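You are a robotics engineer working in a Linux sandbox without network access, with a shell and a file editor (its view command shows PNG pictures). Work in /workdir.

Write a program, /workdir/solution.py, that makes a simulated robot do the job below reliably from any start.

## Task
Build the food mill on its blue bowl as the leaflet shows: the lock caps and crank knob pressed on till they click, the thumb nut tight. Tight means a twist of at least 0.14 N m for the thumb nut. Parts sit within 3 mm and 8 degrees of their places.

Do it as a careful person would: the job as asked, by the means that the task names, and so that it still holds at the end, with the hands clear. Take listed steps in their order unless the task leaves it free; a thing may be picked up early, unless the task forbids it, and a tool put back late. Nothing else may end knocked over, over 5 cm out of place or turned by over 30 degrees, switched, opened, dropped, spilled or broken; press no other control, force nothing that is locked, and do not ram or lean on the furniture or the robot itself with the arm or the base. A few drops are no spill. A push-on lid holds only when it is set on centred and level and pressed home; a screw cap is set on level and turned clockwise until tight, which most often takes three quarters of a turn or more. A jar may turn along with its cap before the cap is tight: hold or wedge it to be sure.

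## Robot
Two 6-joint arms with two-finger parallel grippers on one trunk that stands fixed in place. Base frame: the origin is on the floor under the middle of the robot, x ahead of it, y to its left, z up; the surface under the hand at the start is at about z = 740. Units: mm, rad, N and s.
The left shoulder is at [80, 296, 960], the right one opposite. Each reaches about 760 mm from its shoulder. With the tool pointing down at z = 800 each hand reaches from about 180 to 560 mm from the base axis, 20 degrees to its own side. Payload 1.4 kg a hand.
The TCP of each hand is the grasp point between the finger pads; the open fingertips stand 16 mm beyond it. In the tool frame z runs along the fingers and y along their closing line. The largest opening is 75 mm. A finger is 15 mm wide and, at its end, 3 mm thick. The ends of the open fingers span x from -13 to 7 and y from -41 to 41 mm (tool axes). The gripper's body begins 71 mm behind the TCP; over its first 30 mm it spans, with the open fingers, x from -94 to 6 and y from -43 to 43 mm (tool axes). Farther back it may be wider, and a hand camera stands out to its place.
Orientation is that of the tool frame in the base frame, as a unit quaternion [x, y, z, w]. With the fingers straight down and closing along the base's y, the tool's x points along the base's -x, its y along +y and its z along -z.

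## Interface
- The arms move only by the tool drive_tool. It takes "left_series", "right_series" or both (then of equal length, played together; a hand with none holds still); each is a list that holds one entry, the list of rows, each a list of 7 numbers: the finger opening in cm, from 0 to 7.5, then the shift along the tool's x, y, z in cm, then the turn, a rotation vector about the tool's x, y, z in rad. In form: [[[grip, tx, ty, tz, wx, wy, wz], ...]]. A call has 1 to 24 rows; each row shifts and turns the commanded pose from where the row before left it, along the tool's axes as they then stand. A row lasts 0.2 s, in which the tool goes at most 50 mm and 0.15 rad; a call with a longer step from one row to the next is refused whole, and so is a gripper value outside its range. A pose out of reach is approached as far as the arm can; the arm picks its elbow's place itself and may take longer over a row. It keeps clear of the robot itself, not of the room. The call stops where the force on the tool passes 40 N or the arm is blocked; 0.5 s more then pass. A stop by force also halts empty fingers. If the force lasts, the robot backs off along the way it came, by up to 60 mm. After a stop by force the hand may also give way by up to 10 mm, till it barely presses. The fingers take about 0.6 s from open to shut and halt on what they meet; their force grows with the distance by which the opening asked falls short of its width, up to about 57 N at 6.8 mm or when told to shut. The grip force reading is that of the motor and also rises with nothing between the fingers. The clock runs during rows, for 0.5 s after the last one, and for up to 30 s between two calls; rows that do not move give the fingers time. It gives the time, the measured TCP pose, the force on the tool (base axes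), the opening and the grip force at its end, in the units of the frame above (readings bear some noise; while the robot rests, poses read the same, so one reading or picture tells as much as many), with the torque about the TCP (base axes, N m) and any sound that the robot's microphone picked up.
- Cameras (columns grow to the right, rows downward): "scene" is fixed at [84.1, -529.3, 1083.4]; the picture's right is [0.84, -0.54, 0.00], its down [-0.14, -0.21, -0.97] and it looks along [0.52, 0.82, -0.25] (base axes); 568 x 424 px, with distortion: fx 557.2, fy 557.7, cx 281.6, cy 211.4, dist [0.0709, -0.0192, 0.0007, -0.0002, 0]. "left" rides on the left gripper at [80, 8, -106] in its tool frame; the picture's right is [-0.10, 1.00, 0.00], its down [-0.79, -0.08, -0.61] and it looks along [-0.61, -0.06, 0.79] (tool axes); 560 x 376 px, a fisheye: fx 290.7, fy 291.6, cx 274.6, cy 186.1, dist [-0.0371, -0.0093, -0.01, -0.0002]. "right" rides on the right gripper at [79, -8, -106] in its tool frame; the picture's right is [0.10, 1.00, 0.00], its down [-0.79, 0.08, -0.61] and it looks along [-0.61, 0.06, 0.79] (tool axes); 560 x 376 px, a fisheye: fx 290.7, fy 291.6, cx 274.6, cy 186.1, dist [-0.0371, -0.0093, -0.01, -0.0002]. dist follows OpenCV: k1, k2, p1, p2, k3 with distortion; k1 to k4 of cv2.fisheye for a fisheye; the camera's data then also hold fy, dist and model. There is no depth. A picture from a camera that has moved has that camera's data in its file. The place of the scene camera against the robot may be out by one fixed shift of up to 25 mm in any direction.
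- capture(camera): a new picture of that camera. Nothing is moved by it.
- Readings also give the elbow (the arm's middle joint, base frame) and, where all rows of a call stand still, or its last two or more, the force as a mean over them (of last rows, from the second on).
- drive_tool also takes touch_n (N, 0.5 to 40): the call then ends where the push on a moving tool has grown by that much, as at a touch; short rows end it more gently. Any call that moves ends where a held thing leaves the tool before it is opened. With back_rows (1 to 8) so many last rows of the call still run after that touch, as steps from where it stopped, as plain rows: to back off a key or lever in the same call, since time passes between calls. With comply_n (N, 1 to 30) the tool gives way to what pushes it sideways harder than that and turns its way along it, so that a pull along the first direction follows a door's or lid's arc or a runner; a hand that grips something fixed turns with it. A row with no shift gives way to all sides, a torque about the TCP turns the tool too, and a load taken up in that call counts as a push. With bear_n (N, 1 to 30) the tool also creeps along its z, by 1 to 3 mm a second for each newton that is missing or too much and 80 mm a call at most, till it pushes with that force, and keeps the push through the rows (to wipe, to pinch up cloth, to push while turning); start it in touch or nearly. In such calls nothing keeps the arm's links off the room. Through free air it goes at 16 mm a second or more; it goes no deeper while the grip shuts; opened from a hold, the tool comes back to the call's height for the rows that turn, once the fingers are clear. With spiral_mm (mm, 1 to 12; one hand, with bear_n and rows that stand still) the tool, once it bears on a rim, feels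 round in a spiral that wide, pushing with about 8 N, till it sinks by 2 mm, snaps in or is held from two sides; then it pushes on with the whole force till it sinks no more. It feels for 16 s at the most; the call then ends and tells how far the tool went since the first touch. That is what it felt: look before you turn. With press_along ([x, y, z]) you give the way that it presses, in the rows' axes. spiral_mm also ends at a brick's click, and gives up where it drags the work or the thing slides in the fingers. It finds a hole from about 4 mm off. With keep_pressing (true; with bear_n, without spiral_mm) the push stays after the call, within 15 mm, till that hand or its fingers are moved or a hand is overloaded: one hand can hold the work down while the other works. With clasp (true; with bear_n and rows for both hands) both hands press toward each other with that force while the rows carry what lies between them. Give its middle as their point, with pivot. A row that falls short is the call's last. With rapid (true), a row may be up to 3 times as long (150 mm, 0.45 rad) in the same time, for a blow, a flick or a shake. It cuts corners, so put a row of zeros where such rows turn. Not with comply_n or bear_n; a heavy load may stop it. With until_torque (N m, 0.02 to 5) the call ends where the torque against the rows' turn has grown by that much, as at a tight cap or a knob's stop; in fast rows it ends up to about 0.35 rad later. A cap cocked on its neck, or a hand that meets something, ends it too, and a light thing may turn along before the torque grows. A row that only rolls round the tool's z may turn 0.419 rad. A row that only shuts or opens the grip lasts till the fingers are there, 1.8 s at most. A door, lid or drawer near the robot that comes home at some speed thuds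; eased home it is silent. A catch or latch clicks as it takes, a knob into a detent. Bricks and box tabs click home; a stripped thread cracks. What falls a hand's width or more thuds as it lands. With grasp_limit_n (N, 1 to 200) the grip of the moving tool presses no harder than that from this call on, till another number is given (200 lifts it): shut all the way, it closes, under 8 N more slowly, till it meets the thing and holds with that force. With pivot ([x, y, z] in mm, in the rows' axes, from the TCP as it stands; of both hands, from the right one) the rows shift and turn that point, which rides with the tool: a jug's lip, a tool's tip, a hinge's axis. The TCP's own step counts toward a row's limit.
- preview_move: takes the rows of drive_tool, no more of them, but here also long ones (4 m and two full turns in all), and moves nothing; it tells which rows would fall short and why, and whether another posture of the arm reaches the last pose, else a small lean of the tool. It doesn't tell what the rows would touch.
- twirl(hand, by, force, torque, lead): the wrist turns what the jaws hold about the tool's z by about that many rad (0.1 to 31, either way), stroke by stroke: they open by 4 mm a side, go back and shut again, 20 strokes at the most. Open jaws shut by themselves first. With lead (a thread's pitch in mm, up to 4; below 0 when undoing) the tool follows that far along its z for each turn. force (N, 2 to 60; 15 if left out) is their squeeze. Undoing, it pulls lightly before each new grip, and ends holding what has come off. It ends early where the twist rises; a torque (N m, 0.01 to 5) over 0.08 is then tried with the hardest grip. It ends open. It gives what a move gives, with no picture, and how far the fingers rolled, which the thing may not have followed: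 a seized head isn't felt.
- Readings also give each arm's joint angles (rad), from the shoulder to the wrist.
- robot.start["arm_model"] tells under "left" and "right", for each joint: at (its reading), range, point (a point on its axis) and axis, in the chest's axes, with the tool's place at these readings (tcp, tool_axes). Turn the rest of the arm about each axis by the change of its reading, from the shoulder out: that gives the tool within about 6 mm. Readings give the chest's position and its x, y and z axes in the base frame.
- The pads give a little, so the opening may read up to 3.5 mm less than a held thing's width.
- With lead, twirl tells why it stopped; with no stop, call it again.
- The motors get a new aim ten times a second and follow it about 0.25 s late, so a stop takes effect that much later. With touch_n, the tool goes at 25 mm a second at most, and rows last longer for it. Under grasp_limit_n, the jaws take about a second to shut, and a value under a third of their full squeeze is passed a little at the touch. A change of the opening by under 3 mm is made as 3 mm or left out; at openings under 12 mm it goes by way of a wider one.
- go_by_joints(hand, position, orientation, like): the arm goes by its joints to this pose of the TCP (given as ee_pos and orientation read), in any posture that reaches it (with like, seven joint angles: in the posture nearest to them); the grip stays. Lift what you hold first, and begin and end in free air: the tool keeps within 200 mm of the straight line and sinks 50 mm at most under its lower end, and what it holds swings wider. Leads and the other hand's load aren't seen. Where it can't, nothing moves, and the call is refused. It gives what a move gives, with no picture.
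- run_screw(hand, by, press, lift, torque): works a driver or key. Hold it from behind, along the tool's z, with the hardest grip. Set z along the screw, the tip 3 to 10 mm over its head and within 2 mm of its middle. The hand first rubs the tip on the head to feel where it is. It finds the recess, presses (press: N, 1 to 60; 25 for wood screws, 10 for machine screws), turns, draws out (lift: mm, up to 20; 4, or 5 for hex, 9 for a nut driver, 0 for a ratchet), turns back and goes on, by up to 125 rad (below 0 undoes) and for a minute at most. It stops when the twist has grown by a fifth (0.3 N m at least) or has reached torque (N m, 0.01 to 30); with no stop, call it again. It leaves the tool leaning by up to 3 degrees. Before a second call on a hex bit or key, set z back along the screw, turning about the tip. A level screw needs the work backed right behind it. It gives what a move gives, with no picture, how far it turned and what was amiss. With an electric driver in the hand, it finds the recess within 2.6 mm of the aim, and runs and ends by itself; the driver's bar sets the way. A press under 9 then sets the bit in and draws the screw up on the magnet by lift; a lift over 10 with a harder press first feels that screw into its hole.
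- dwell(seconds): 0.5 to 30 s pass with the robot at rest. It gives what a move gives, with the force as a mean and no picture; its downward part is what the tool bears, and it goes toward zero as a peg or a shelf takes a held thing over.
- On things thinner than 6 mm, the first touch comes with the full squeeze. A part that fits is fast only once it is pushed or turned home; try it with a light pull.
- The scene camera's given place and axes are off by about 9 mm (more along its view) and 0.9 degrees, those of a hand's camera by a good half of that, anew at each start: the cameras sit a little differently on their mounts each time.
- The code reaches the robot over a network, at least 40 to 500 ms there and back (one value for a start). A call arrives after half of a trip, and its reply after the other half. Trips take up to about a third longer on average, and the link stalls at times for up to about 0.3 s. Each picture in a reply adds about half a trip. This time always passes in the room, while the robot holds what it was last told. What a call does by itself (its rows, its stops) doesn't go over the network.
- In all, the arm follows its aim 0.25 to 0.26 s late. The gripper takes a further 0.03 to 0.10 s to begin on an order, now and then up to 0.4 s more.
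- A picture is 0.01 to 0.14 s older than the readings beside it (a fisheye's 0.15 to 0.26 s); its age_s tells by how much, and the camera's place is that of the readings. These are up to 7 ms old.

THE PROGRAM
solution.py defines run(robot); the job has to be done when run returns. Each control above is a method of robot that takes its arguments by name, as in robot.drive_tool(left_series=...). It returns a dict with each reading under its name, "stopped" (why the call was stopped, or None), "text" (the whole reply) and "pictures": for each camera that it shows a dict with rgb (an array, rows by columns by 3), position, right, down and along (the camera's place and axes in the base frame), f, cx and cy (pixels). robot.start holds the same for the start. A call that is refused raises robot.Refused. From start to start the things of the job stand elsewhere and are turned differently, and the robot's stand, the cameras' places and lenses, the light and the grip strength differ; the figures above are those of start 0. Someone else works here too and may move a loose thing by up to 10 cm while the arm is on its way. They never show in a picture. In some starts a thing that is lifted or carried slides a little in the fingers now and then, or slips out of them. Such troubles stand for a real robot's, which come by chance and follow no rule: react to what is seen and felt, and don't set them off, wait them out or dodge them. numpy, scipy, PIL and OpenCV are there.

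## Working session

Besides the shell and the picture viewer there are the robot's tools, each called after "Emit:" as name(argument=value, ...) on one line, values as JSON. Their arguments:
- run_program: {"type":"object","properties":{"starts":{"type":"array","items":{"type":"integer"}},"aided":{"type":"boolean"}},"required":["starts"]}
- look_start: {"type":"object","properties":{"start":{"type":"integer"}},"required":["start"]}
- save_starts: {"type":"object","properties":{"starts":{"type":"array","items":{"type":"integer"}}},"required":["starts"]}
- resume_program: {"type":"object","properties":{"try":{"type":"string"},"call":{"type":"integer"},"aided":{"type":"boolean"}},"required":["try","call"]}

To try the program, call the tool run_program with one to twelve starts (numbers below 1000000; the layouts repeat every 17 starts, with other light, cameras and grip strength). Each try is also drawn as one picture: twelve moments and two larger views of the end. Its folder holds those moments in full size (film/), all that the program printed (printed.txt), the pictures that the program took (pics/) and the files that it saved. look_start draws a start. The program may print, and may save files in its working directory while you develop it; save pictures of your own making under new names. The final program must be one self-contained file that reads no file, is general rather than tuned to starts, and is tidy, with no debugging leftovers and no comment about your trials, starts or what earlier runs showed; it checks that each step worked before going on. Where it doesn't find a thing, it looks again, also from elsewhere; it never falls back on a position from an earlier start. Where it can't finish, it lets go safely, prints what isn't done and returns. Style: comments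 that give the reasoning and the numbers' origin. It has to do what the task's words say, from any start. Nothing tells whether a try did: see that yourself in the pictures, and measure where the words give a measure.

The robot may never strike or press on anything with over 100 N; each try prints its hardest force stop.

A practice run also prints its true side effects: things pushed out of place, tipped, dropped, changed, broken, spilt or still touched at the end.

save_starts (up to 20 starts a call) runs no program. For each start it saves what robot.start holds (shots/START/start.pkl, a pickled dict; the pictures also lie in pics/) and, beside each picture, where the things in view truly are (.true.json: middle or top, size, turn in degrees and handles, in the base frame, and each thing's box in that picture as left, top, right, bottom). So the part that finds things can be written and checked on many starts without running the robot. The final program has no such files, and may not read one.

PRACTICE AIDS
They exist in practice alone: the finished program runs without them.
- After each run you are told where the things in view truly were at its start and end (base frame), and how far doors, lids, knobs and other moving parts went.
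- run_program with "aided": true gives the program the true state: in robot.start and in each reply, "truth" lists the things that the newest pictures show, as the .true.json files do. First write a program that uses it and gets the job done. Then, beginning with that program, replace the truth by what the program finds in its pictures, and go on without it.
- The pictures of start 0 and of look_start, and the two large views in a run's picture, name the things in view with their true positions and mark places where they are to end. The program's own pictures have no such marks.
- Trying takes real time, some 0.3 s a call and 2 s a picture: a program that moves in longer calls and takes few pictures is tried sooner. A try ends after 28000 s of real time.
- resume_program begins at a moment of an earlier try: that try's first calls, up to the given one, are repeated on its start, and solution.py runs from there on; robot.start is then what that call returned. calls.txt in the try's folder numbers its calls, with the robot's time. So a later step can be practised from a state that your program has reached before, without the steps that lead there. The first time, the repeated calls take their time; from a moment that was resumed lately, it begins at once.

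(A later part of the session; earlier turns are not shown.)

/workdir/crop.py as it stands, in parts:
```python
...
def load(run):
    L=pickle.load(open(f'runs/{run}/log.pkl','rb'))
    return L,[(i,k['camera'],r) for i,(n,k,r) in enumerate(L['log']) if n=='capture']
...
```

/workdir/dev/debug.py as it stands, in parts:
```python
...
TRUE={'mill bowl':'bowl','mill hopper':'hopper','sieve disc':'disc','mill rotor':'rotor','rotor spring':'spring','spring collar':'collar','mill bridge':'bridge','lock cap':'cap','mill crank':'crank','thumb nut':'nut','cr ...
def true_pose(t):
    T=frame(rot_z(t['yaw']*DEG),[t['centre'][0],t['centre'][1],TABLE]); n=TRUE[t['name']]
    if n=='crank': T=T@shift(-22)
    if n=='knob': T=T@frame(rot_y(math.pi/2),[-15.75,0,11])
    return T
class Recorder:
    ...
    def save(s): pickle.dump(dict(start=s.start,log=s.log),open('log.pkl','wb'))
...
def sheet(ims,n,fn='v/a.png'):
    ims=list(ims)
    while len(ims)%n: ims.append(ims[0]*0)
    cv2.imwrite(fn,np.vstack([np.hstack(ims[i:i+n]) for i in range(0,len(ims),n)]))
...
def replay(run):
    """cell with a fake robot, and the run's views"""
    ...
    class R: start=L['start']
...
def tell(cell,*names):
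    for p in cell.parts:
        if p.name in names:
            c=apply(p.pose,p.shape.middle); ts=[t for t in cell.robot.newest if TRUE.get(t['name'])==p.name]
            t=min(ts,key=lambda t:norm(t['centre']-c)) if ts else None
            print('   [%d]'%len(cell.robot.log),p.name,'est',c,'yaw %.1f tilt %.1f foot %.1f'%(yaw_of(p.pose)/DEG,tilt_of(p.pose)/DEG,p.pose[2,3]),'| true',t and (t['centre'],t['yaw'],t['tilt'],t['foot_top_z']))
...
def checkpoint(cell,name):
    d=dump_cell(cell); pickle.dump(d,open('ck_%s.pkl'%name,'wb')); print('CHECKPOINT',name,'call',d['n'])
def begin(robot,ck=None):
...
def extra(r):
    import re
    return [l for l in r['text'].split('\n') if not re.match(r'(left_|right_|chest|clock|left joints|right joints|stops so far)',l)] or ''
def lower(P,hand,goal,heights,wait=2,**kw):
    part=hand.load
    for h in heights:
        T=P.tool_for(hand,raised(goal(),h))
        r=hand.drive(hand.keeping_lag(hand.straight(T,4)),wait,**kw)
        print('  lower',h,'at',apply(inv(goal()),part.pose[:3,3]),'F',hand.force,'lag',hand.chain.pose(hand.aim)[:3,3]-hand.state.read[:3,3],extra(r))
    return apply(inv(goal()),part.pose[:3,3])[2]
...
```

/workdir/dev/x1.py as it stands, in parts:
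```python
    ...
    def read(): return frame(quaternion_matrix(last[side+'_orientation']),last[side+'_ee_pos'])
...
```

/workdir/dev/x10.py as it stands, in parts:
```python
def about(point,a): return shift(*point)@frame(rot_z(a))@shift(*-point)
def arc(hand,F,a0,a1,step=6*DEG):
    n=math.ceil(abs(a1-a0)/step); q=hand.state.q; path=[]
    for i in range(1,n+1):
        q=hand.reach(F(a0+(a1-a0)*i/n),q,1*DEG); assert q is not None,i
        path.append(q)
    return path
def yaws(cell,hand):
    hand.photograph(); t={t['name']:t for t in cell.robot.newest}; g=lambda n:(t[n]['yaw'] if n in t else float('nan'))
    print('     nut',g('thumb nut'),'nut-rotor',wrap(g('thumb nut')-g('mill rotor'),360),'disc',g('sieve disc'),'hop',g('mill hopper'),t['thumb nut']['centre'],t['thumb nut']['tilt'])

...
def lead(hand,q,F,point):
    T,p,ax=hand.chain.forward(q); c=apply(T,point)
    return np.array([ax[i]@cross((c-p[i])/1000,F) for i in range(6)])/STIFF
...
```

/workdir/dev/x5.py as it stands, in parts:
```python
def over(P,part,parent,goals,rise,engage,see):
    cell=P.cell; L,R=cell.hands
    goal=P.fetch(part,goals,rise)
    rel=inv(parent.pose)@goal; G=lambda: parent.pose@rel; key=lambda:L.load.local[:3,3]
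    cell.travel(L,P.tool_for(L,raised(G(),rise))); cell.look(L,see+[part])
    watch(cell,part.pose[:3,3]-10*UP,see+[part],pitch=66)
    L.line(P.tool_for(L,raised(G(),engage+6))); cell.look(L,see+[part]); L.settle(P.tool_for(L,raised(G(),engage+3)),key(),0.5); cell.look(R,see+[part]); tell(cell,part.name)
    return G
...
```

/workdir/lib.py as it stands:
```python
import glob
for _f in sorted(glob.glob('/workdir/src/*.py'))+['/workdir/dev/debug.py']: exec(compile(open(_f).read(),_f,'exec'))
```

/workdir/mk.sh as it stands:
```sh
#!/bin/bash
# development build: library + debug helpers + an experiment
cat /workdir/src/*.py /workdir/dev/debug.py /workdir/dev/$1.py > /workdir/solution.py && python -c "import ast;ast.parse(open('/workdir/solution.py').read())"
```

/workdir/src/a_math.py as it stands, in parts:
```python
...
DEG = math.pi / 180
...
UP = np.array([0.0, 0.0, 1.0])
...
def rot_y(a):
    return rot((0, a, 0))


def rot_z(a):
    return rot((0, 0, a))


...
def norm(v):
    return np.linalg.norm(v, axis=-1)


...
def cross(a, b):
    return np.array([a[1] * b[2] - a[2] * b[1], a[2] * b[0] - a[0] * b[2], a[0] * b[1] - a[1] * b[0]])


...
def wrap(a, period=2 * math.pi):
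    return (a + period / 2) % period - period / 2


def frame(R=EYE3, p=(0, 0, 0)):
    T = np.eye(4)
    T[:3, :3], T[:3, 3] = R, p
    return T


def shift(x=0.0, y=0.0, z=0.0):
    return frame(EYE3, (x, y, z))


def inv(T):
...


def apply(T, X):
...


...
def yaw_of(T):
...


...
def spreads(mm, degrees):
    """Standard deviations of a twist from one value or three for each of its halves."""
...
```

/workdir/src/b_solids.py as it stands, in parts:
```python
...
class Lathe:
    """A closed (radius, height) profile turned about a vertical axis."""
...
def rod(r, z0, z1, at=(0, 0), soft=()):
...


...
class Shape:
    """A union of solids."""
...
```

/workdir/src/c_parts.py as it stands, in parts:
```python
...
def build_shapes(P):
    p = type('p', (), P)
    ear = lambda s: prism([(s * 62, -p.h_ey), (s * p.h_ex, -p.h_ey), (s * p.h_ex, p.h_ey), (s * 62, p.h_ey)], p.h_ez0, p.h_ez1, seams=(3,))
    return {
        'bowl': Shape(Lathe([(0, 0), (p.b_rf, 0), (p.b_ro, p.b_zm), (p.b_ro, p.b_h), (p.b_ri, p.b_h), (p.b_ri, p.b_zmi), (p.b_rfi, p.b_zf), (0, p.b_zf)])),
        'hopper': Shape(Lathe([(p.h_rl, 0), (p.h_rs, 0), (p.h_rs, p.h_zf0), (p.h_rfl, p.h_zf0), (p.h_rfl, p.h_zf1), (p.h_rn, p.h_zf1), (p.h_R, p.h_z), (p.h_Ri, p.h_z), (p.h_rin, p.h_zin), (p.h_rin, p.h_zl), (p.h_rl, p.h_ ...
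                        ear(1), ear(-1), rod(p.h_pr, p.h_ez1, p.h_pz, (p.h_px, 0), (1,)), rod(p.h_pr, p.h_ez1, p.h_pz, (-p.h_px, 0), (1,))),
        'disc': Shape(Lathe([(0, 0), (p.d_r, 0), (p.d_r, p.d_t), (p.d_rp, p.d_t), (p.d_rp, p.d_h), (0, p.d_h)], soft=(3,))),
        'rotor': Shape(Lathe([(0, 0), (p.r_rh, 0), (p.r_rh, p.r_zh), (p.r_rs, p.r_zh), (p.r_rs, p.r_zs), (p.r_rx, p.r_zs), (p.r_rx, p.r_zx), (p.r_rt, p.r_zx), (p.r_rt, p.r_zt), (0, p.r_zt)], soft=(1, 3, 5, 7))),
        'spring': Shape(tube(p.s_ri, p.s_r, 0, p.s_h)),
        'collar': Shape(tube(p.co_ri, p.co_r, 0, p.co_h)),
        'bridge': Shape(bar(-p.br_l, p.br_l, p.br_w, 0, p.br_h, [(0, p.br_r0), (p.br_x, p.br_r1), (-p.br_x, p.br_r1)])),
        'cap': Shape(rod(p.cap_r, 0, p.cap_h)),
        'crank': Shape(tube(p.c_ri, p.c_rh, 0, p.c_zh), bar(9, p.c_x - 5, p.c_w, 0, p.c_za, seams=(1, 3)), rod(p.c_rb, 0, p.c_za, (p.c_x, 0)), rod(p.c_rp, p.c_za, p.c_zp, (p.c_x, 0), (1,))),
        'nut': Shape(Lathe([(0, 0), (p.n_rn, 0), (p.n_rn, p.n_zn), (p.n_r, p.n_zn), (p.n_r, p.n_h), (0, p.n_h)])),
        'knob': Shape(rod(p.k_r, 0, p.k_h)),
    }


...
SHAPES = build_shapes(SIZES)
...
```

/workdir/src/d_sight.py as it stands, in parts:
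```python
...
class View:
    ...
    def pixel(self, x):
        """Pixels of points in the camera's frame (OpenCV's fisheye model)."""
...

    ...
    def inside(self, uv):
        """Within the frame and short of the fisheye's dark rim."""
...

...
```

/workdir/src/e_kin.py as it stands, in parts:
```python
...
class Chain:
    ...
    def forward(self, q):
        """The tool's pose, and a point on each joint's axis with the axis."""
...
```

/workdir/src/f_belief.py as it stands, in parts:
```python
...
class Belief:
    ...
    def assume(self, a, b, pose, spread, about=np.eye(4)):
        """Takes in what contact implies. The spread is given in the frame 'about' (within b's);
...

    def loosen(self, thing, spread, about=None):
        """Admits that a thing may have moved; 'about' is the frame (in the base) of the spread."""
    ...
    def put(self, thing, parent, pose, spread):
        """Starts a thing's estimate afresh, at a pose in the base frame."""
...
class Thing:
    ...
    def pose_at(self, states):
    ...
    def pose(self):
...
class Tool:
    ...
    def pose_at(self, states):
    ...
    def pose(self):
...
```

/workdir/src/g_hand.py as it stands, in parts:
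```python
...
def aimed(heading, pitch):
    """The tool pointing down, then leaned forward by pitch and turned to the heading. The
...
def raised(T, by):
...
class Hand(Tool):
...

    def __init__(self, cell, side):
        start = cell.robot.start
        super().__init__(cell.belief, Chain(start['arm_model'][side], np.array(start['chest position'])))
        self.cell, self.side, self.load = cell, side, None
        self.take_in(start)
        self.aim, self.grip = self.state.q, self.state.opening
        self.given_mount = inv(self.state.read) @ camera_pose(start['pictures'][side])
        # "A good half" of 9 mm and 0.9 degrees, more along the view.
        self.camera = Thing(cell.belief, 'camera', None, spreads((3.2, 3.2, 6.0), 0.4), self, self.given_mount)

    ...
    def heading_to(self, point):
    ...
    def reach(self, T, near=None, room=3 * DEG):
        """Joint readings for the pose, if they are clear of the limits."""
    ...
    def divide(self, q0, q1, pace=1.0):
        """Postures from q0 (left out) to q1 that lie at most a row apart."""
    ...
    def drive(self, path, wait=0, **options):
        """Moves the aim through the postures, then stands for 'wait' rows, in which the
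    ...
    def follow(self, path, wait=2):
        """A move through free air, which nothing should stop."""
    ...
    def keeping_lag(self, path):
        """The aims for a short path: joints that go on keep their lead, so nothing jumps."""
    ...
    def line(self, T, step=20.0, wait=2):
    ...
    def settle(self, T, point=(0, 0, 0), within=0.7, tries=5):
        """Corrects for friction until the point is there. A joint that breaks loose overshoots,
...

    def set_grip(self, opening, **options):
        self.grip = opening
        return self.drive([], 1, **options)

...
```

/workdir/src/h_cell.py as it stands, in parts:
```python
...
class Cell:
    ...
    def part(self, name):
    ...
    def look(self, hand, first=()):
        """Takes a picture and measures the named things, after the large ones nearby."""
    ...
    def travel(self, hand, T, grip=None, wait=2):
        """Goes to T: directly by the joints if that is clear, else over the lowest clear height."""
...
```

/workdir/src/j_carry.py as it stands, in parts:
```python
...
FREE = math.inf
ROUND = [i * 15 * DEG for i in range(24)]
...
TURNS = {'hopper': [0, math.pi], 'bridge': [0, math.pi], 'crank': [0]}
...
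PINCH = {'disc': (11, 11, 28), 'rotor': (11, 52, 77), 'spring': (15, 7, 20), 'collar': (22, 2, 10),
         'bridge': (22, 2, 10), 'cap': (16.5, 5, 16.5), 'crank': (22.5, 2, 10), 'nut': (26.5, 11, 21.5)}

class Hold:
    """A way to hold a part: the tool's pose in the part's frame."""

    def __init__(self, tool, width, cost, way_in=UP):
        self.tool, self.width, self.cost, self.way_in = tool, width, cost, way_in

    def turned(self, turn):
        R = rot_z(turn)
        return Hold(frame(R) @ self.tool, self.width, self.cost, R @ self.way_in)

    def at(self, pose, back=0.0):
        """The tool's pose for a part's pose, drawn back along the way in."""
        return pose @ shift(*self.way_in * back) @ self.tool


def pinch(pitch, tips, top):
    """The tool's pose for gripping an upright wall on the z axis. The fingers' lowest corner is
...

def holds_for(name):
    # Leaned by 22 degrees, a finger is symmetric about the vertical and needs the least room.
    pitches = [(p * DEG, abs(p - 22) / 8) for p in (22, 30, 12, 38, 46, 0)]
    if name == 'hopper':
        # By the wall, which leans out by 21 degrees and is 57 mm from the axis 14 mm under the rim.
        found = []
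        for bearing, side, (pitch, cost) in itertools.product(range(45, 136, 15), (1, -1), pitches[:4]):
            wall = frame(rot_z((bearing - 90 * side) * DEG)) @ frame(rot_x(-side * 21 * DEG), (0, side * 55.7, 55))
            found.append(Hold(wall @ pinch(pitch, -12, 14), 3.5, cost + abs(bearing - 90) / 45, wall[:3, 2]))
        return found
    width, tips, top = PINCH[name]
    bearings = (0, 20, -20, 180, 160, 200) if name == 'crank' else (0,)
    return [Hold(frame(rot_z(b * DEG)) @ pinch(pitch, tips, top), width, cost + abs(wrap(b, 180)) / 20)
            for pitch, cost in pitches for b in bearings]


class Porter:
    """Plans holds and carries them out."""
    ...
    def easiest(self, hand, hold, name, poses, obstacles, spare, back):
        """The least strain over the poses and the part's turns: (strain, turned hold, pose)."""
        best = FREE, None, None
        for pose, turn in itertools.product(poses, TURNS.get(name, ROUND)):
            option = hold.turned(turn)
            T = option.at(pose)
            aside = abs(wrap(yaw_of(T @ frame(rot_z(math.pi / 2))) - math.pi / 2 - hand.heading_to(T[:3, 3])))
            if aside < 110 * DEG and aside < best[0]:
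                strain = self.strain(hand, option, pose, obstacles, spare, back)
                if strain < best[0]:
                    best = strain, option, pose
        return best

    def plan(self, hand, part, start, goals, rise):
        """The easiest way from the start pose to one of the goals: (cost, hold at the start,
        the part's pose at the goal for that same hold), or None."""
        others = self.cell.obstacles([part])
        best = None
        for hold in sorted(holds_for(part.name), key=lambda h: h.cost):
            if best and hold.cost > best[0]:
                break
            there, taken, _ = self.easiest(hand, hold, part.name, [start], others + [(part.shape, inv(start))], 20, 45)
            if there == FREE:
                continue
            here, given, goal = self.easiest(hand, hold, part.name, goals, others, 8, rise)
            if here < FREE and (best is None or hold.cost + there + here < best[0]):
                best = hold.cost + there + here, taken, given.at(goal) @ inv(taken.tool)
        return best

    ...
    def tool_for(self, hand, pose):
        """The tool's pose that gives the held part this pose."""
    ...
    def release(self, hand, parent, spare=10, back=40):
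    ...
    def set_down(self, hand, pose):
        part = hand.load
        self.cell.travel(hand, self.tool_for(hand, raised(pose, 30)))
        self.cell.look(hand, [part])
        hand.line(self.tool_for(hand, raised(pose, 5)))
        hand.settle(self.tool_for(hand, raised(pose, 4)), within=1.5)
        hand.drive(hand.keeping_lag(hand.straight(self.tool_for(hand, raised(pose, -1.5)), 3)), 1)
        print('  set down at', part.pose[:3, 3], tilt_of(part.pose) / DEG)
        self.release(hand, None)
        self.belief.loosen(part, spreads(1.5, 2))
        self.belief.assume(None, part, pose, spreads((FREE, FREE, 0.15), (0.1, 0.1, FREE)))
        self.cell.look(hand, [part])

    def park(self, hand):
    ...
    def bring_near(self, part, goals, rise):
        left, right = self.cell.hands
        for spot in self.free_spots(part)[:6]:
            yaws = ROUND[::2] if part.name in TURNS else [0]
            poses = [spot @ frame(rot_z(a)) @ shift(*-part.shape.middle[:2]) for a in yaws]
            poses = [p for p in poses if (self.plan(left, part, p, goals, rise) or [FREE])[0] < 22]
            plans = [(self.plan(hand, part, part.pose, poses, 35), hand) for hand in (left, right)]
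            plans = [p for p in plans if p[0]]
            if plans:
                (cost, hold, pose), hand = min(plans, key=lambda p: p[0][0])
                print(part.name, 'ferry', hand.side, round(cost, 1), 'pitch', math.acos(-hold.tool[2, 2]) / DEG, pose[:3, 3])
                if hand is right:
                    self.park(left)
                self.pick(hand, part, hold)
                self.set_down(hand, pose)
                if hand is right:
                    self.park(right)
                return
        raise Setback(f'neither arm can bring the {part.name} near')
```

Emit:
resume_program(try="016_start0", call=811, aided=true)

```text
start 0: the program ran to its end; ended at 1305 s after 20 calls; force stops 0; side effects: mill nut is still touched; picture: runs/019_start0/film.png
truly, at the start (base frame, mm): mill bowl middle [525.0, 252.0, 771.0], turned -91.0 degrees; mill hopper middle [553.0, 457.0, 786.0], turned -79.0 degrees; sieve disc middle [614.0, -77.0, 754.0], turned -123.0 degrees; mill rotor middle [570.0, 109.0, 790.0], turned -51.0 degrees; rotor spring middle [348.0, 419.0, 750.0], turned 7.0 degrees; spring collar middle [342.0, 238.0, 745.0], turned -31.0 degrees; mill bridge middle [449.0, -15.0, 745.0], turned 49.0 degrees; mill crank middle [382.0, 536.0, 753.0], turned 162.0 degrees; lock cap middle [413.0, 94.0, 748.0], turned 126.0 degrees; lock cap middle [384.0, 294.0, 748.0], turned 119.0 degrees; thumb nut middle [409.0, 190.0, 751.0], turned 179.0 degrees; crank knob middle [300.0, 105.0, 751.0], turned -149.0 degrees; red tin lid middle [324.0, -165.0, 746.0], turned -91.0 degrees; annatto tin middle [409.0, -166.0, 764.0], turned -91.0 degrees; orange tin lid middle [322.0, -245.0, 746.0], turned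 -91.0 degrees; thyme tin middle [407.0, -246.0, 764.0], turned -91.0 degrees
truly, at the end (base frame, mm): mill bowl middle [532.0, 259.0, 771.0], turned -103.0 degrees; mill hopper middle [531.0, 260.0, 830.0], turned 156.0 degrees; sieve disc middle [532.0, 261.0, 801.0], turned -122.0 degrees; mill rotor middle [532.0, 261.0, 840.0], turned -122.0 degrees; rotor spring middle [533.0, 260.0, 834.0], turned -17.0 degrees; spring collar middle [533.0, 260.0, 849.0], turned -35.0 degrees; mill bridge middle [532.0, 260.0, 860.0], turned -24.0 degrees; mill crank middle [510.0, 268.0, 881.0], turned 162.0 degrees; lock cap middle [465.0, 289.0, 873.0], turned 111.0 degrees; lock cap middle [598.0, 230.0, 873.0], turned 51.0 degrees; thumb nut middle [532.0, 260.0, 890.0], turned 81.0 degrees; crank knob middle [300.0, 105.0, 751.0], turned -149.0 degrees; leaflet middle [774.0, 249.0, 873.0], turned -91.0 degrees; annatto tin middle [409.0, -166.0, 764.0], turned -91.0 degrees; spice deck middle [548.0, -233.0, 755.0], turned -76.0 degrees
     nut -162.0 nut-rotor -151.0 disc -117.0 hop 157.0 [530.0, 261.0, 890.0] 0
 turn 0 22.06129739910169 F [1.3 0.6 1.8] T [-0.05 -0.05  0.09] [522.46 258.57 902.57] 
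     nut 176.0 nut-rotor -151.0 disc -121.0 hop 157.0 [532.0, 261.0, 890.0] 0
  ask 7.4399999999999995 F [-1.58  0.06  4.58] T [-0.06 -0.08  0.03] [521.44 257.7  901.27] 
  ask 11.544 F [-1.67  0.14  8.46] T [-0.03 -0.21  0.04] [521.64 257.8  900.47] 
 turn 8 22.600276831902413 F [-1.6  0.2 10.8] T [-0.1  -0.08  0.2 ] [520.67 261.95 900.04] 
     nut 153.0 nut-rotor -151.0 disc -121.0 hop 156.0 [532.0, 261.0, 890.0] 0
  ask 16.584 F [-1.13 -0.14 13.21] T [-0.14 -0.07  0.11] [520.26 261.46 899.24] 
 turn 15 22.826762584867797 F [-3.6 -1.  12.5] T [-0.18 -0.16  0.19] [522.19 264.53 899.36] 
     nut 129.0 nut-rotor -151.0 disc -122.0 hop 156.0 [532.0, 260.0, 890.0] 0
  ask 27.984 F [-2.19  1.48 21.  ] T [-0.18  0.05  0.03] [518.6  264.8  895.94] 
 turn 22 22.573656619896084 F [-2.6  0.9 21.9] T [-0.21 -0.05  0.19] [523.58 268.31 897.21] 
     nut 105.0 nut-rotor -155.0 disc -122.0 hop 156.0 [532.0, 260.0, 890.0] 0
  ask 37.704 F [-1.49  0.55 24.41] T [-0.24 -0.06  0.12] [520.99 268.46 892.77] 
  ask 44.412 F [-1.31  0.26 27.27] T [-0.25  0.    0.06] [519.8  268.57 889.91] 
  ask 47.688 F [-1.86  0.32 29.65] T [-0.31 -0.06  0.07] [520.1  268.97 889.32] 
 turn 30 23.215342406845192 F [-1.3  0.1 28.7] T [-0.35 -0.08  0.24] [525.52 271.29 890.03] 
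     nut 81.0 nut-rotor -157.0 disc -122.0 hop 156.0 [532.0, 260.0, 890.0] 0
```

```bash
cd /workdir; python - <<'E'
s=open('dev/x10.py').read().split('def run')[0]
s+='''
def run(robot):
    cell=begin(robot,'/workdir/runs/016_start0/ck_nut_tight.pkl'); P=Porter(cell); L,R=cell.hands; B=cell.belief
    try:
        bowl,hop,disc,rotor,spring,collar,bridge,crank,nut,knob=[cell.part(n) for n in('bowl','hopper','disc','rotor','spring','collar','bridge','crank','nut','knob')]
        R.line(R.pose@shift(z=-120)); R.set_grip(75); yaws(cell,R)
        c=rotor.pose[:3,3].copy(); T0=L.pose; pt=(0,0,10); F=lambda b: about(c,b)@T0
        for f,ut in ((0,0),(32,0),(32,.08),(32,.12),(32,.16),(32,.2)):
            ask=0; a=0
            for k in range(8):
                if f==0 or L.force[2]>f-2: break
                ask+=min(20,1.2*(f-L.force[2])); q=L.reach(F(a),L.state.q); r=L.drive([q+lead(L,q,-ask*UP,pt)],3)
            print('  ask',ask,'F',L.force,'T',L.torque,L.pose[:3,3],extra(r)); tz=[];fz=[]
            for k in range(1 if ut else 8):
                d=(80 if ut else 10)*DEG; Ts=L.pose
                r=L.drive([q+lead(L,q,-ask*UP,pt) for q in arc(L,F,a,a-d,3.4*DEG)],0,**(dict(until_torque=ut) if ut else {})); a-=wrap(yaw_of(Ts)-yaw_of(L.pose)) if ut else d
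                tz.append(L.torque[2]+cross((L.pose[:3,3]-c)/1000,L.force)[2]); fz.append(L.force[2])
            print(f,ut,'turned',a/DEG,'Tz',np.array(tz),np.mean(tz),'Fz',np.array(fz),extra(r)); yaws(cell,R)
            L.drive([L.reach(F(a),L.state.q)],2); L.set_grip(36); L.follow(arc(L,F,a,0.001)); L.settle(F(0),pt,1); L.set_grip(0); L.drive([],1)
    finally: cell.robot.save()
'''
open('dev/x11.py','w').write(s)
E
./mk.sh x11
```

```text
(no output)
```

Emit:
resume_program(try="016_start0", call=811, aided=true)

```text
start 0: the program crashed; ended at 1279 s after 3 calls; force stops 0; side effects: mill nut is still touched; picture: runs/020_start0/film.png
truly, at the start (base frame, mm): mill bowl middle [525.0, 252.0, 771.0], turned -91.0 degrees; mill hopper middle [553.0, 457.0, 786.0], turned -79.0 degrees; sieve disc middle [614.0, -77.0, 754.0], turned -123.0 degrees; mill rotor middle [570.0, 109.0, 790.0], turned -51.0 degrees; rotor spring middle [348.0, 419.0, 750.0], turned 7.0 degrees; spring collar middle [342.0, 238.0, 745.0], turned -31.0 degrees; mill bridge middle [449.0, -15.0, 745.0], turned 49.0 degrees; mill crank middle [382.0, 536.0, 753.0], turned 162.0 degrees; lock cap middle [413.0, 94.0, 748.0], turned 126.0 degrees; lock cap middle [384.0, 294.0, 748.0], turned 119.0 degrees; thumb nut middle [409.0, 190.0, 751.0], turned 179.0 degrees; crank knob middle [300.0, 105.0, 751.0], turned -149.0 degrees; red tin lid middle [324.0, -165.0, 746.0], turned -91.0 degrees; annatto tin middle [409.0, -166.0, 764.0], turned -91.0 degrees; orange tin lid middle [322.0, -245.0, 746.0], turned -91.0 degrees; thyme tin middle [407.0, -246.0, 764.0], turned -91.0 degrees
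truly, at the end (base frame, mm): mill bowl middle [531.0, 259.0, 771.0], turned -102.0 degrees; mill hopper middle [531.0, 260.0, 830.0], turned 157.0 degrees; sieve disc middle [530.0, 261.0, 801.0], turned -117.0 degrees; mill rotor middle [530.0, 261.0, 840.0], turned -11.0 degrees; rotor spring middle [530.0, 261.0, 834.0], turned 95.0 degrees; spring collar middle [530.0, 261.0, 849.0], turned 77.0 degrees; mill bridge middle [530.0, 260.0, 860.0], turned -23.0 degrees; mill crank middle [530.0, 237.0, 881.0], turned -88.0 degrees; lock cap middle [464.0, 289.0, 873.0], turned 112.0 degrees; lock cap middle [598.0, 231.0, 873.0], turned 52.0 degrees; thumb nut middle [530.0, 261.0, 890.0], turned -162.0 degrees; crank knob middle [300.0, 105.0, 751.0], turned -149.0 degrees; leaflet middle [774.0, 249.0, 873.0], turned -91.0 degrees; annatto tin middle [409.0, -166.0, 764.0], turned -91.0 degrees; spice deck middle [548.0, -233.0, 755.0], turned -76.0 degrees
     nut -162.0 nut-rotor -151.0 disc -117.0 hop 157.0 [530.0, 261.0, 890.0] 0
Traceback (most recent call last):
  File "solution.py", line 1469, in run
    print('  ask',ask,'F',L.force,'T',L.torque,L.pose[:3,3],extra(r)); tz=[];fz=[]
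                                                                  ^
UnboundLocalError: cannot access local variable 'r' where it is not associated with a value
```

```bash
cd /workdir; sed -i "s/print('  ask',ask,'F',L.force,'T',L.torque,L.pose\[:3,3\],extra(r)); tz/print('  ask',ask,'F',L.force,'T',L.torque,L.pose[:3,3]); tz/" dev/x11.py; ./mk.sh x11
```

```text
(no output)
```

Emit:
resume_program(try="016_start0", call=811, aided=true)

```text
start 0: the program crashed; ended at 1317 s after 32 calls; force stops 0; side effects: mill nut is still touched; picture: runs/021_start0/film.png
truly, at the start (base frame, mm): mill bowl middle [525.0, 252.0, 771.0], turned -91.0 degrees; mill hopper middle [553.0, 457.0, 786.0], turned -79.0 degrees; sieve disc middle [614.0, -77.0, 754.0], turned -123.0 degrees; mill rotor middle [570.0, 109.0, 790.0], turned -51.0 degrees; rotor spring middle [348.0, 419.0, 750.0], turned 7.0 degrees; spring collar middle [342.0, 238.0, 745.0], turned -31.0 degrees; mill bridge middle [449.0, -15.0, 745.0], turned 49.0 degrees; mill crank middle [382.0, 536.0, 753.0], turned 162.0 degrees; lock cap middle [413.0, 94.0, 748.0], turned 126.0 degrees; lock cap middle [384.0, 294.0, 748.0], turned 119.0 degrees; thumb nut middle [409.0, 190.0, 751.0], turned 179.0 degrees; crank knob middle [300.0, 105.0, 751.0], turned -149.0 degrees; red tin lid middle [324.0, -165.0, 746.0], turned -91.0 degrees; annatto tin middle [409.0, -166.0, 764.0], turned -91.0 degrees; orange tin lid middle [322.0, -245.0, 746.0], turned -91.0 degrees; thyme tin middle [407.0, -246.0, 764.0], turned -91.0 degrees
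truly, at the end (base frame, mm): mill bowl middle [532.0, 259.0, 771.0], turned -103.0 degrees; mill hopper middle [531.0, 260.0, 830.0], turned 156.0 degrees; sieve disc middle [532.0, 261.0, 801.0], turned -122.0 degrees; mill rotor middle [533.0, 261.0, 840.0], turned -154.0 degrees; rotor spring middle [533.0, 260.0, 834.0], turned -49.0 degrees; spring collar middle [533.0, 260.0, 849.0], turned -67.0 degrees; mill bridge middle [532.0, 260.0, 860.0], turned -24.0 degrees; mill crank middle [517.0, 279.0, 881.0], turned 130.0 degrees; lock cap middle [465.0, 290.0, 873.0], turned 112.0 degrees; lock cap middle [598.0, 230.0, 873.0], turned 51.0 degrees; thumb nut middle [533.0, 261.0, 890.0], turned 45.0 degrees; crank knob middle [300.0, 105.0, 751.0], turned -149.0 degrees; leaflet middle [774.0, 249.0, 873.0], turned -91.0 degrees; annatto tin middle [409.0, -166.0, 764.0], turned -91.0 degrees; spice deck middle [548.0, -233.0, 755.0], turned -76.0 degrees
     nut -162.0 nut-rotor -151.0 disc -117.0 hop 157.0 [530.0, 261.0, 890.0] 0
  ask 0 F [ 2.82 -0.85  0.26] T [0.02 0.06 0.02] [522.68 254.9  903.3 ]
0 0 turned -80.0 Tz [0.04 0.06 0.06 0.04 0.07 0.08 0.06 0.11] 0.06520545140796116 Fz [ 2.6  1.7  2.6  0.6  0.9  0.4 -0.2  1.2] 
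     nut 119.0 nut-rotor -152.0 disc -121.0 hop 156.0 [532.0, 259.0, 891.0] 1
  ask 51.02 F [-0.31 -0.91 34.19] T [ 0.18 -0.27 -0.03] [517.34 255.02 889.79]
32 0 turned -80.0 Tz [0.37 0.34 0.33 0.33 0.29 0.36 0.31 0.34] 0.3326616017516452 Fz [32.8 33.4 34.1 33.5 32.5 32.2 32.2 31.7] 
     nut 46.0 nut-rotor -160.0 disc -122.0 hop 156.0 [533.0, 261.0, 890.0] 0
Traceback (most recent call last):
  File "solution.py", line 1475, in run
    L.drive([L.reach(F(a),L.state.q)],2); L.set_grip(36); L.follow(arc(L,F,a,0.001)); L.settle(F(0),pt,1); L.set_grip(0); L.drive([],1)
    ~~~~~~~^^^^^^^^^^^^^^^^^^^^^^^^^^^^^
  File "solution.py", line 892, in drive
    reply = self.cell.call('drive_tool', **self.series(chunk), **options)
  File "solution.py", line 972, in call
    reply = getattr(self.robot, control)(**arguments)
  File "solution.py", line 1333, in f
    r=getattr(s.robot,name)(**kw); s.count+=1
Refused: row 1 steps farther than a row can; nothing moved
```

```bash
cd /workdir; cat runs/021_start0/printed.txt
```

```text
     nut -162.0 nut-rotor -151.0 disc -117.0 hop 157.0 [530.0, 261.0, 890.0] 0
  ask 0 F [ 2.82 -0.85  0.26] T [0.02 0.06 0.02] [522.68 254.9  903.3 ]
0 0 turned -80.0 Tz [0.04 0.06 0.06 0.04 0.07 0.08 0.06 0.11] 0.06520545140796116 Fz [ 2.6  1.7  2.6  0.6  0.9  0.4 -0.2  1.2] 
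     nut 119.0 nut-rotor -152.0 disc -121.0 hop 156.0 [532.0, 259.0, 891.0] 1
  ask 51.02 F [-0.31 -0.91 34.19] T [ 0.18 -0.27 -0.03] [517.34 255.02 889.79]
32 0 turned -80.0 Tz [0.37 0.34 0.33 0.33 0.29 0.36 0.31 0.34] 0.3326616017516452 Fz [32.8 33.4 34.1 33.5 32.5 32.2 32.2 31.7] 
     nut 46.0 nut-rotor -160.0 disc -122.0 hop 156.0 [533.0, 261.0, 890.0] 0
Traceback (most recent call last):
  File "solution.py", line 1475, in run
    L.drive([L.reach(F(a),L.state.q)],2); L.set_grip(36); L.follow(arc(L,F,a,0.001)); L.settle(F(0),pt,1); L.set_grip(0); L.drive([],1)
    ~~~~~~~^^^^^^^^^^^^^^^^^^^^^^^^^^^^^
  File "solution.py", line 892, in drive
    reply = self.cell.call('drive_tool', **self.series(chunk), **options)
  File "solution.py", line 972, in call
    reply = getattr(self.robot, control)(**arguments)
  File "solution.py", line 1333, in f
    r=getattr(s.robot,name)(**kw); s.count+=1
Refused: row 1 steps farther than a row can; nothing moved
```

```bash
cd /workdir; python - <<'E'
import pickle
for run in ('019','021'):
    print([r['heard'] for n,k,r in pickle.load(open(f'runs/{run}_start0/log.pkl','rb'))['log'] if 'heard' in r])
E
cat > t20.py <<'E'
exec(open('lib.py').read())
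name=sys.argv[1]; ims=[]
for run in sys.argv[2:]:
    cell,V,T=replay(run)
    for v in V:
        for t in v.truth or []:
            if TRUE.get(t['name'])==name:
                C=v.hand.camera.pose_at(v.states); x=apply(inv(C),t['centre']); uv=v.pixel(x)
                if v.inside(uv) and x[2]>0: 
                    r=int(max(t['size'])*.9*290/norm(x))+14
                    im=cv2.getRectSubPix(v.rgb,(2*r,2*r),tuple(uv)); im=cv2.resize(np.uint8(255*(im[:,:,::-1]/255)**.7),(240,240),interpolation=cv2.INTER_CUBIC)
                    d=C[:3,3]-t['centre']; cv2.putText(im,'d%.0f az%.0f el%.0f'%(norm(d),wrap(math.atan2(d[1],d[0])/DEG-t['yaw'],360),math.asin(d[2]/norm(d))/DEG),(3,12),0,.45,(0,0,255)); ims.append((norm(d),im))
ims.sort(key=lambda a:a[0]); print(len(ims)); sheet([i for d,i in ims[:18]],6)
E
python t20.py knob 005_start0 006_start0 006_start8 006_start11 011_start0
```

```text
[]
[]
200
```

View /workdir/v/a.png

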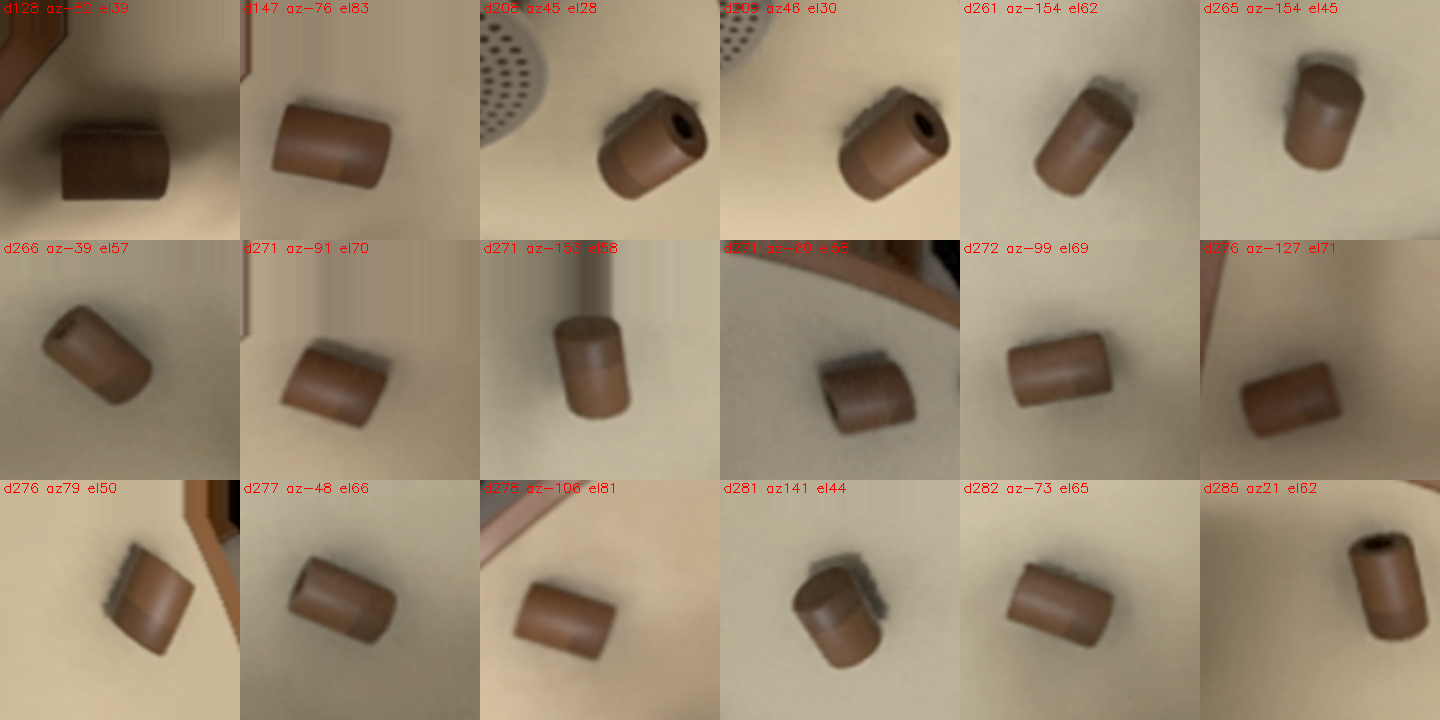

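```bash
cd /workdir; python - <<'E'
import re
def sub(fn,a,b):
    s=open(fn).read(); assert a in s,(fn,a); open(fn,'w').write(s.replace(a,b,1))
sub('src/c_parts.py',"'knob': Shape(rod(p.k_r, 0, p.k_h)),","'knob': Shape(Lathe([(4.3, 0), (p.k_r, 0), (p.k_r, p.k_h), (0, p.k_h), (0, 21), (4.3, 21)], soft=(5,))),")
sub('dev/debug.py',"if n=='knob': T=T@frame(rot_y(math.pi/2),[-15.75,0,11])","if n=='knob': T=T@frame(rot_z(math.pi))@frame(rot_y(math.pi/2),[-15.75,0,11])")
sub('src/j_carry.py',"""    def __init__(self, tool, width, cost, way_in=UP):
        self.tool, self.width, self.cost, self.way_in = tool, width, cost, way_in

    def turned(self, turn):
        R = rot_z(turn)
        return Hold(frame(R) @ self.tool, self.width, self.cost, R @ self.way_in)

    def at(self, pose, back=0.0):
        \"\"\"The tool's pose for a part's pose, drawn back along the way in.\"\"\"
        return pose @ shift(*self.way_in * back) @ self.tool
""","""    def __init__(self, tool, width, cost, slant=np.zeros(3)):
        self.tool, self.width, self.cost = tool, width, cost
        self.slant = slant          # sideways part of the way in, for each mm of its height

    def turned(self, turn):
        R = rot_z(turn)
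        return Hold(frame(R) @ self.tool, self.width, self.cost, R @ self.slant)

    def at(self, pose, back=0.0):
        \"\"\"The tool's pose for a part's pose, drawn back along the way in.\"\"\"
        return raised(pose @ shift(*self.slant * back) @ self.tool, back)
""")
sub('src/j_carry.py',"cost + abs(bearing - 90) / 45, wall[:3, 2]))","cost + abs(bearing - 90) / 45,\n                              wall[:3, 2] / wall[2, 2] - UP))")
sub('src/j_carry.py',"""def holds_for(name):
""","""def lies(pose):
    return abs(pose[2, 2]) < 0.7


def lying(name):
    \"\"\"Pose of a round part on its side, foot toward -x, with its middle over the origin.\"\"\"
    return frame(rot_y(math.pi / 2), (-SHAPES[name].height / 2, 0, SHAPES[name].spread))


def holds_for(name, pose):
    if lies(pose):
        # Taken with the tool leaned back, it stands upright once the tool leans forward.
        width, along = 2 * SHAPES[name].spread, 0.1 * SHAPES[name].height
        return [Hold(inv(lying(name)) @ frame(rot_z(heading), (along, 0, 0)) @ pinch(p * DEG, 2, width), width, cost)
                for p, cost in ((-30, 0), (-22, 1), (-14, 2), (0, 3), (12, 2), (22, 1), (35, 2)) for heading in (0, math.pi)]
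""")
sub('src/j_carry.py',"""        for pose, turn in itertools.product(poses, TURNS.get(name, ROUND)):""","""        for pose, turn in itertools.product(poses, [0] if lies(poses[0]) else TURNS.get(name, ROUND)):""")
sub('src/j_carry.py',"sorted(holds_for(part.name), key","sorted(holds_for(part.name, start), key")
sub('src/j_carry.py',"""            yaws = ROUND[::2] if part.name in TURNS else [0]
            poses = [spot @ frame(rot_z(a)) @ shift(*-part.shape.middle[:2]) for a in yaws]
            poses = [p for p in poses if (self.plan(left, part, p, goals, rise) or [FREE])[0] < 22]
""","""            yaws = ROUND[::2] if part.name in TURNS or lies(part.pose) else [0]
            rest = lying(part.name) if lies(part.pose) else shift(*-part.shape.middle[:2])
            poses = [spot @ frame(rot_z(a)) @ rest for a in yaws]
            poses = [p for p in poses if (self.plan(left, part, p, goals, rise) or [FREE])[0] < 22]
            if not poses:
                continue
""")
sub('src/j_carry.py',"self.belief.assume(None, part, pose, spreads((FREE, FREE, 0.15), (0.1, 0.1, FREE)))","self.belief.assume(None, part, pose, spreads((FREE, FREE, 0.15), (0.1, 0.1, FREE)), frame(pose[:3, :3].T))")
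sub('src/j_carry.py',"'nut': (26.5, 11, 21.5)}","'nut': (26.5, 11, 21.5),\n         'knob': (22, 14, 31.5)}")
sub('src/g_hand.py',"""    def __init__(self, cell, side):""","""    # N m per rad of each joint, measured by pushing on the table.
    STIFFNESS = np.array([220, 450, 300, 25, 20, 15])

    def __init__(self, cell, side):""")
sub('src/g_hand.py',"""    def set_grip(self""","""    def pushing(self, q, force, point=(0, 0, 10)):
        \"\"\"The aim with which the soft joints, held at q, exert a force at a point of the tool.\"\"\"
        T, points, axes = self.chain.forward(q)
        return q + (np.cross((apply(T, point) - points) / 1000, force) * axes).sum(1) / self.STIFFNESS

    def set_grip(self""")
E
cat > t21.py <<'E'
exec(open('t16.py').read().split('for s in range')[0])
st=pickle.load(open(f'shots/0/start.pkl','rb'))
class R_: start=st
cell=Cell(R_); L=cell.left
for d in (250,300,350,400,450):
    p=L.chain.foot*(1,1,0)+(d,0,758)
    print(d,[(pitch,[a for a in range(-180,180,15) if L.reach(frame(aimed(a*DEG,pitch*DEG),p)) is not None and L.reach(frame(aimed(a*DEG,pitch*DEG),p+45*UP)) is not None]) for pitch in (-30,-14)])
for d in (385,420,475):
    p=L.chain.foot*(1,1,0)+(d,0,893)
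    print(d,[(pitch,[a for a in range(-180,180,15) if L.reach(frame(aimed(a*DEG,pitch*DEG),p)) is not None]) for pitch in (60,68,76)])
E
python t21.py
```

```text
250 [(-30, [-135, -120, -105, -90, -75, -60, -45, -30, -15, 0, 15, 30, 45, 60, 75, 90, 105, 120, 135]), (-14, [-120, -105, -90, -75, -60, -45, -30, -15, 0, 15, 30, 45, 60, 75, 90, 105, 120])]
300 [(-30, [-120, -105, -90, -75, -60, -45, -30, -15, 0, 15, 30, 45, 60, 75, 90, 105, 120]), (-14, [-120, -105, -90, -75, -60, -45, -30, -15, 0, 15, 30, 45, 60, 75, 90, 105, 120])]
350 [(-30, [-120, -105, -90, -75, -60, -45, -30, 30, 45, 60, 75, 90, 105, 120]), (-14, [-120, -105, -90, -75, -60, -45, -30, -15, 0, 15, 30, 45, 60, 75, 90, 105, 120])]
400 [(-30, [-120, -105, -90, -75, -60, 60, 75, 90, 105, 120]), (-14, [-120, -105, -90, -75, -60, -45, -30, -15, 0, 15, 30, 45, 60, 75, 90, 105, 120])]
450 [(-30, [-120, -105, -90, -75, 75, 90, 105, 120]), (-14, [-120, -105, -90, -75, -60, 60, 75, 90, 105, 120])]
385 [(60, [-75, -60, -45, -30, -15, 0, 15, 30, 45, 60, 75]), (68, [-75, -60, -45, -30, -15, 0, 15, 30, 45, 60, 75]), (76, [-60, -45, -30, -15, 0, 15, 30, 45, 60])]
420 [(60, [-75, -60, -45, -30, -15, 0, 15, 30, 45, 60, 75]), (68, [-75, -60, -45, -30, -15, 0, 15, 30, 45, 60, 75]), (76, [-75, -60, -45, -30, -15, 0, 15, 30, 45, 60, 75])]
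475 [(60, [-75, -60, -45, -30, -15, 0, 15, 30, 45, 60, 75]), (68, [-75, -60, -45, -30, -15, 0, 15, 30, 45, 60, 75]), (76, [-75, -60, -45, -30, -15, 0, 15, 30, 45, 60, 75])]
```

```bash
cd /workdir; python - <<'E'
s=open('dev/x8.py').read().split('def run')[0]+open('dev/x5.py').read().split('def run')[0]
s+='''
def run(robot):
    cell=begin(robot,'/workdir/runs/016_start0/ck_nut_tight.pkl'); P=Porter(cell); L,R=cell.hands; B=cell.belief
    try:
        bowl,hop,disc,rotor,spring,collar,bridge,crank,nut,knob=[cell.part(n) for n in('bowl','hopper','disc','rotor','spring','collar','bridge','crank','nut','knob')]
        R.line(R.pose@shift(z=-120)); L.set_grip(45); L.line(raised(L.pose,50)); P.park(R)
        B.put(hop,bowl,frame(rot_z(157*DEG),(531,260,784)),spreads((1,1,.2),(.1,.1,1)))
        B.put(rotor,disc,frame(rot_z(0),(530,261,790)),spreads((1,1,.2),.5))
        B.put(crank,rotor,frame(rot_z(-89*DEG),(530,261,868)),spreads(.5,(1,1,3))); B.put(nut,rotor,shift(530,261,879),spreads(.5,.5))
        B.put(knob,None,true_pose(dict(name='crank knob',centre=[300,105],yaw=-149)),spreads((.3,2,2),(3,1,.01)))
        cell.look(L,[crank,nut]); tell(cell,'crank','nut','hopper')
        pin=lambda a: shift(*rotor.pose[:2,3],873)@shift(48*math.cos(a),48*math.sin(a))@frame(rot_z(L.heading_to(rotor.pose[:3,3])))@pinch(30*DEG,6,20)
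        a0=yaw_of(crank.pose); a1=a0+wrap(yaw_of(hop.pose)-a0)
        cell.travel(L,raised(pin(a0),30),30); cell.look(L,[crank]); a0=yaw_of(crank.pose); L.line(pin(a0),6); L.settle(pin(a0),(0,0,10),1)
        L.set_grip(0,grasp_limit_n=6); print(L.state.opening); L.follow(L.keeping_lag(arc(L,pin,a0,a1))); print(L.force); L.set_grip(30,grasp_limit_n=200); L.line(raised(L.pose,40))
        B.put(crank,rotor,frame(rot_z(a1),crank.pose[:3,3]),spreads(.5,(1,1,5))); B.loosen(hop,spreads((1,1,.01),(.01,.01,1))); cell.look(L,[crank]); tell(cell,'crank','hopper')
        checkpoint(cell,'swung')
        G=over(P,knob,crank,[crank.pose@shift(48,0,6)],40,20,[crank])
        checkpoint(cell,'knob_over')
        z=lower(P,L,G,(17,13,9,6,3,0),touch_n=8)
        for f in (0,6,12,18,24,30):
            q=L.reach(P.tool_for(L,G()),L.state.q); r=L.drive(L.divide(L.aim,L.pushing(q,-f*UP)),3); print('press',f,apply(inv(G()),knob.pose[:3,3]),L.force,extra(r))
            if 'heard' in r: break
        cell.look(R,[crank,knob]); tell(cell,'knob','crank')
        P.release(L,crank,14,40); cell.look(R,[crank,knob]); tell(cell,'knob','crank','hopper')
    finally: cell.robot.save()
'''
open('dev/x12.py','w').write(s)
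E
./mk.sh x12
```

```text
(no output)
```

Emit:
resume_program(try="016_start0", call=811, aided=true)

```text
start 0: the program ran to its end; ended at 1357 s after 67 calls; force stops 0; side effects: none; picture: runs/022_start0/film.png
truly, at the start (base frame, mm): mill bowl middle [525.0, 252.0, 771.0], turned -91.0 degrees; mill hopper middle [553.0, 457.0, 786.0], turned -79.0 degrees; sieve disc middle [614.0, -77.0, 754.0], turned -123.0 degrees; mill rotor middle [570.0, 109.0, 790.0], turned -51.0 degrees; rotor spring middle [348.0, 419.0, 750.0], turned 7.0 degrees; spring collar middle [342.0, 238.0, 745.0], turned -31.0 degrees; mill bridge middle [449.0, -15.0, 745.0], turned 49.0 degrees; mill crank middle [382.0, 536.0, 753.0], turned 162.0 degrees; lock cap middle [413.0, 94.0, 748.0], turned 126.0 degrees; lock cap middle [384.0, 294.0, 748.0], turned 119.0 degrees; thumb nut middle [409.0, 190.0, 751.0], turned 179.0 degrees; crank knob middle [300.0, 105.0, 751.0], turned -149.0 degrees; red tin lid middle [324.0, -165.0, 746.0], turned -91.0 degrees; annatto tin middle [409.0, -166.0, 764.0], turned -91.0 degrees; orange tin lid middle [322.0, -245.0, 746.0], turned -91.0 degrees; thyme tin middle [407.0, -246.0, 764.0], turned -91.0 degrees
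truly, at the end (base frame, mm): mill bowl middle [533.0, 259.0, 771.0], turned -102.0 degrees; mill hopper middle [532.0, 259.0, 830.0], turned 164.0 degrees; mill rotor middle [534.0, 258.0, 840.0], turned -117.0 degrees; rotor spring middle [533.0, 258.0, 834.0], turned -14.0 degrees; spring collar middle [533.0, 258.0, 849.0], turned -40.0 degrees; mill bridge middle [533.0, 258.0, 860.0], turned -16.0 degrees; mill crank middle [511.0, 264.0, 881.0], turned 166.0 degrees; lock cap middle [462.0, 279.0, 873.0], turned 119.0 degrees; lock cap middle [603.0, 238.0, 873.0], turned 59.0 degrees; thumb nut middle [534.0, 258.0, 890.0], turned 92.0 degrees; crank knob middle [487.0, 270.0, 890.0], turned 168.0 degrees; leaflet middle [774.0, 249.0, 873.0], turned -91.0 degrees; annatto tin middle [409.0, -166.0, 764.0], turned -91.0 degrees
   [5] hopper est [529.64 260.72 830.11] yaw 156.8 tilt 0.1 foot 784.1 | true ([531.0, 260.0, 830.0], 157.0, 0, [784.0, 877.0])
   [5] crank est [530.51 238.2  881.88] yaw -89.2 tilt 0.3 foot 869.2 | true ([530.0, 237.0, 881.0], -88.0, 0, [868.0, 895.0])
   [5] nut est [530.21 261.03 890.26] yaw -0.2 tilt 0.2 foot 879.5 | true ([530.0, 261.0, 890.0], -162.0, 0, [879.0, 901.0])
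6.7
[-1.89 -6.36  5.9 ]
   [14] hopper est [532.14 258.16 830.24] yaw 157.5 tilt 0.2 foot 784.2 | true ([533.0, 259.0, 830.0], 162.0, 0, [784.0, 877.0])
   [14] crank est [510.46 264.57 882.74] yaw 161.0 tilt 0.3 foot 870.1 | true ([512.0, 265.0, 881.0], 161.0, 0, [868.0, 895.0])
CHECKPOINT swung call 827
knob plan 4.7 pitch 60.00000000000001
  pick miss [ 0.54  0.26 -0.65]
  opening 20.9 width 22.0
  in hand 1.0 0.6825396825396826 [ 0.18 -0.19 -0.89 -0.04 -0.1   0.01]
   [34] knob est [488.24 273.22 914.7 ] yaw -18.6 tilt 0.1 foot 899.0 | true ([488.0, 274.0, 915.0], 164.0, 1, [898.0, 931.0])
CHECKPOINT knob_over call 862
  lower 17 at [-0.16  1.35 16.77] F [-0.31  0.03  1.12] lag [ 1.04 -2.36 -0.36] 
  lower 13 at [-0.03 -0.2  13.48] F [-0.53 -0.06  1.23] lag [ 1.06 -2.17 -0.84] 
  lower 9 at [-0.02  0.12  8.59] F [-0.52 -0.09  1.01] lag [ 0.95 -2.25 -0.43] 
  lower 6 at [0.03 0.19 6.01] F [ 0.23 -0.34  1.37] lag [ 0.84 -2.43 -0.44] 
  lower 3 at [-0.09  0.87  2.91] F [ 0.13 -0.07  1.35] lag [ 0.61 -3.3  -0.35] 
  lower 0 at [ 0.7  -1.31  0.43] F [-0.44  0.32  1.61] lag [ 0.36 -1.85 -0.77] 
press 0 [0.04 1.43 1.23] [ 0.09 -0.72 -0.5 ] 
press 6 [-1.96 -0.17 -1.69] [0.75 0.16 2.78] 
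press 12 [-3.86  0.82 -3.92] [-1.27  0.3   7.  ] 
press 18 [-5.75  1.08 -5.81] [-0.84 -0.24 10.74] 
press 24 [-6.24  0.91 -8.23] [-1.86 -0.59 12.98] ['heard: snap']
   [46] crank est [512.39 264.6  881.98] yaw 161.4 tilt 0.3 foot 869.1 | true ([509.0, 266.0, 880.0], 162.0, 4, [865.0, 896.0])
   [46] knob est [483.36 275.03 882.21] yaw -18.3 tilt 1.5 foot 866.5 | true ([486.0, 273.0, 888.0], 164.0, 1, [871.0, 904.0])
   [50] hopper est [532.87 258.26 830.07] yaw 158.8 tilt 0.2 foot 784.1 | true ([532.0, 259.0, 830.0], 164.0, 0, [784.0, 877.0])
   [50] crank est [512.44 264.61 881.95] yaw 161.5 tilt 0.4 foot 869.1 | true ([511.0, 264.0, 881.0], 166.0, 1, [868.0, 895.0])
   [50] knob est [483.47 275.   882.26] yaw -18.3 tilt 1.5 foot 866.5 | true ([487.0, 270.0, 890.0], 168.0, 1, [874.0, 906.0])
```

View /workdir/runs/022_start0/film.png

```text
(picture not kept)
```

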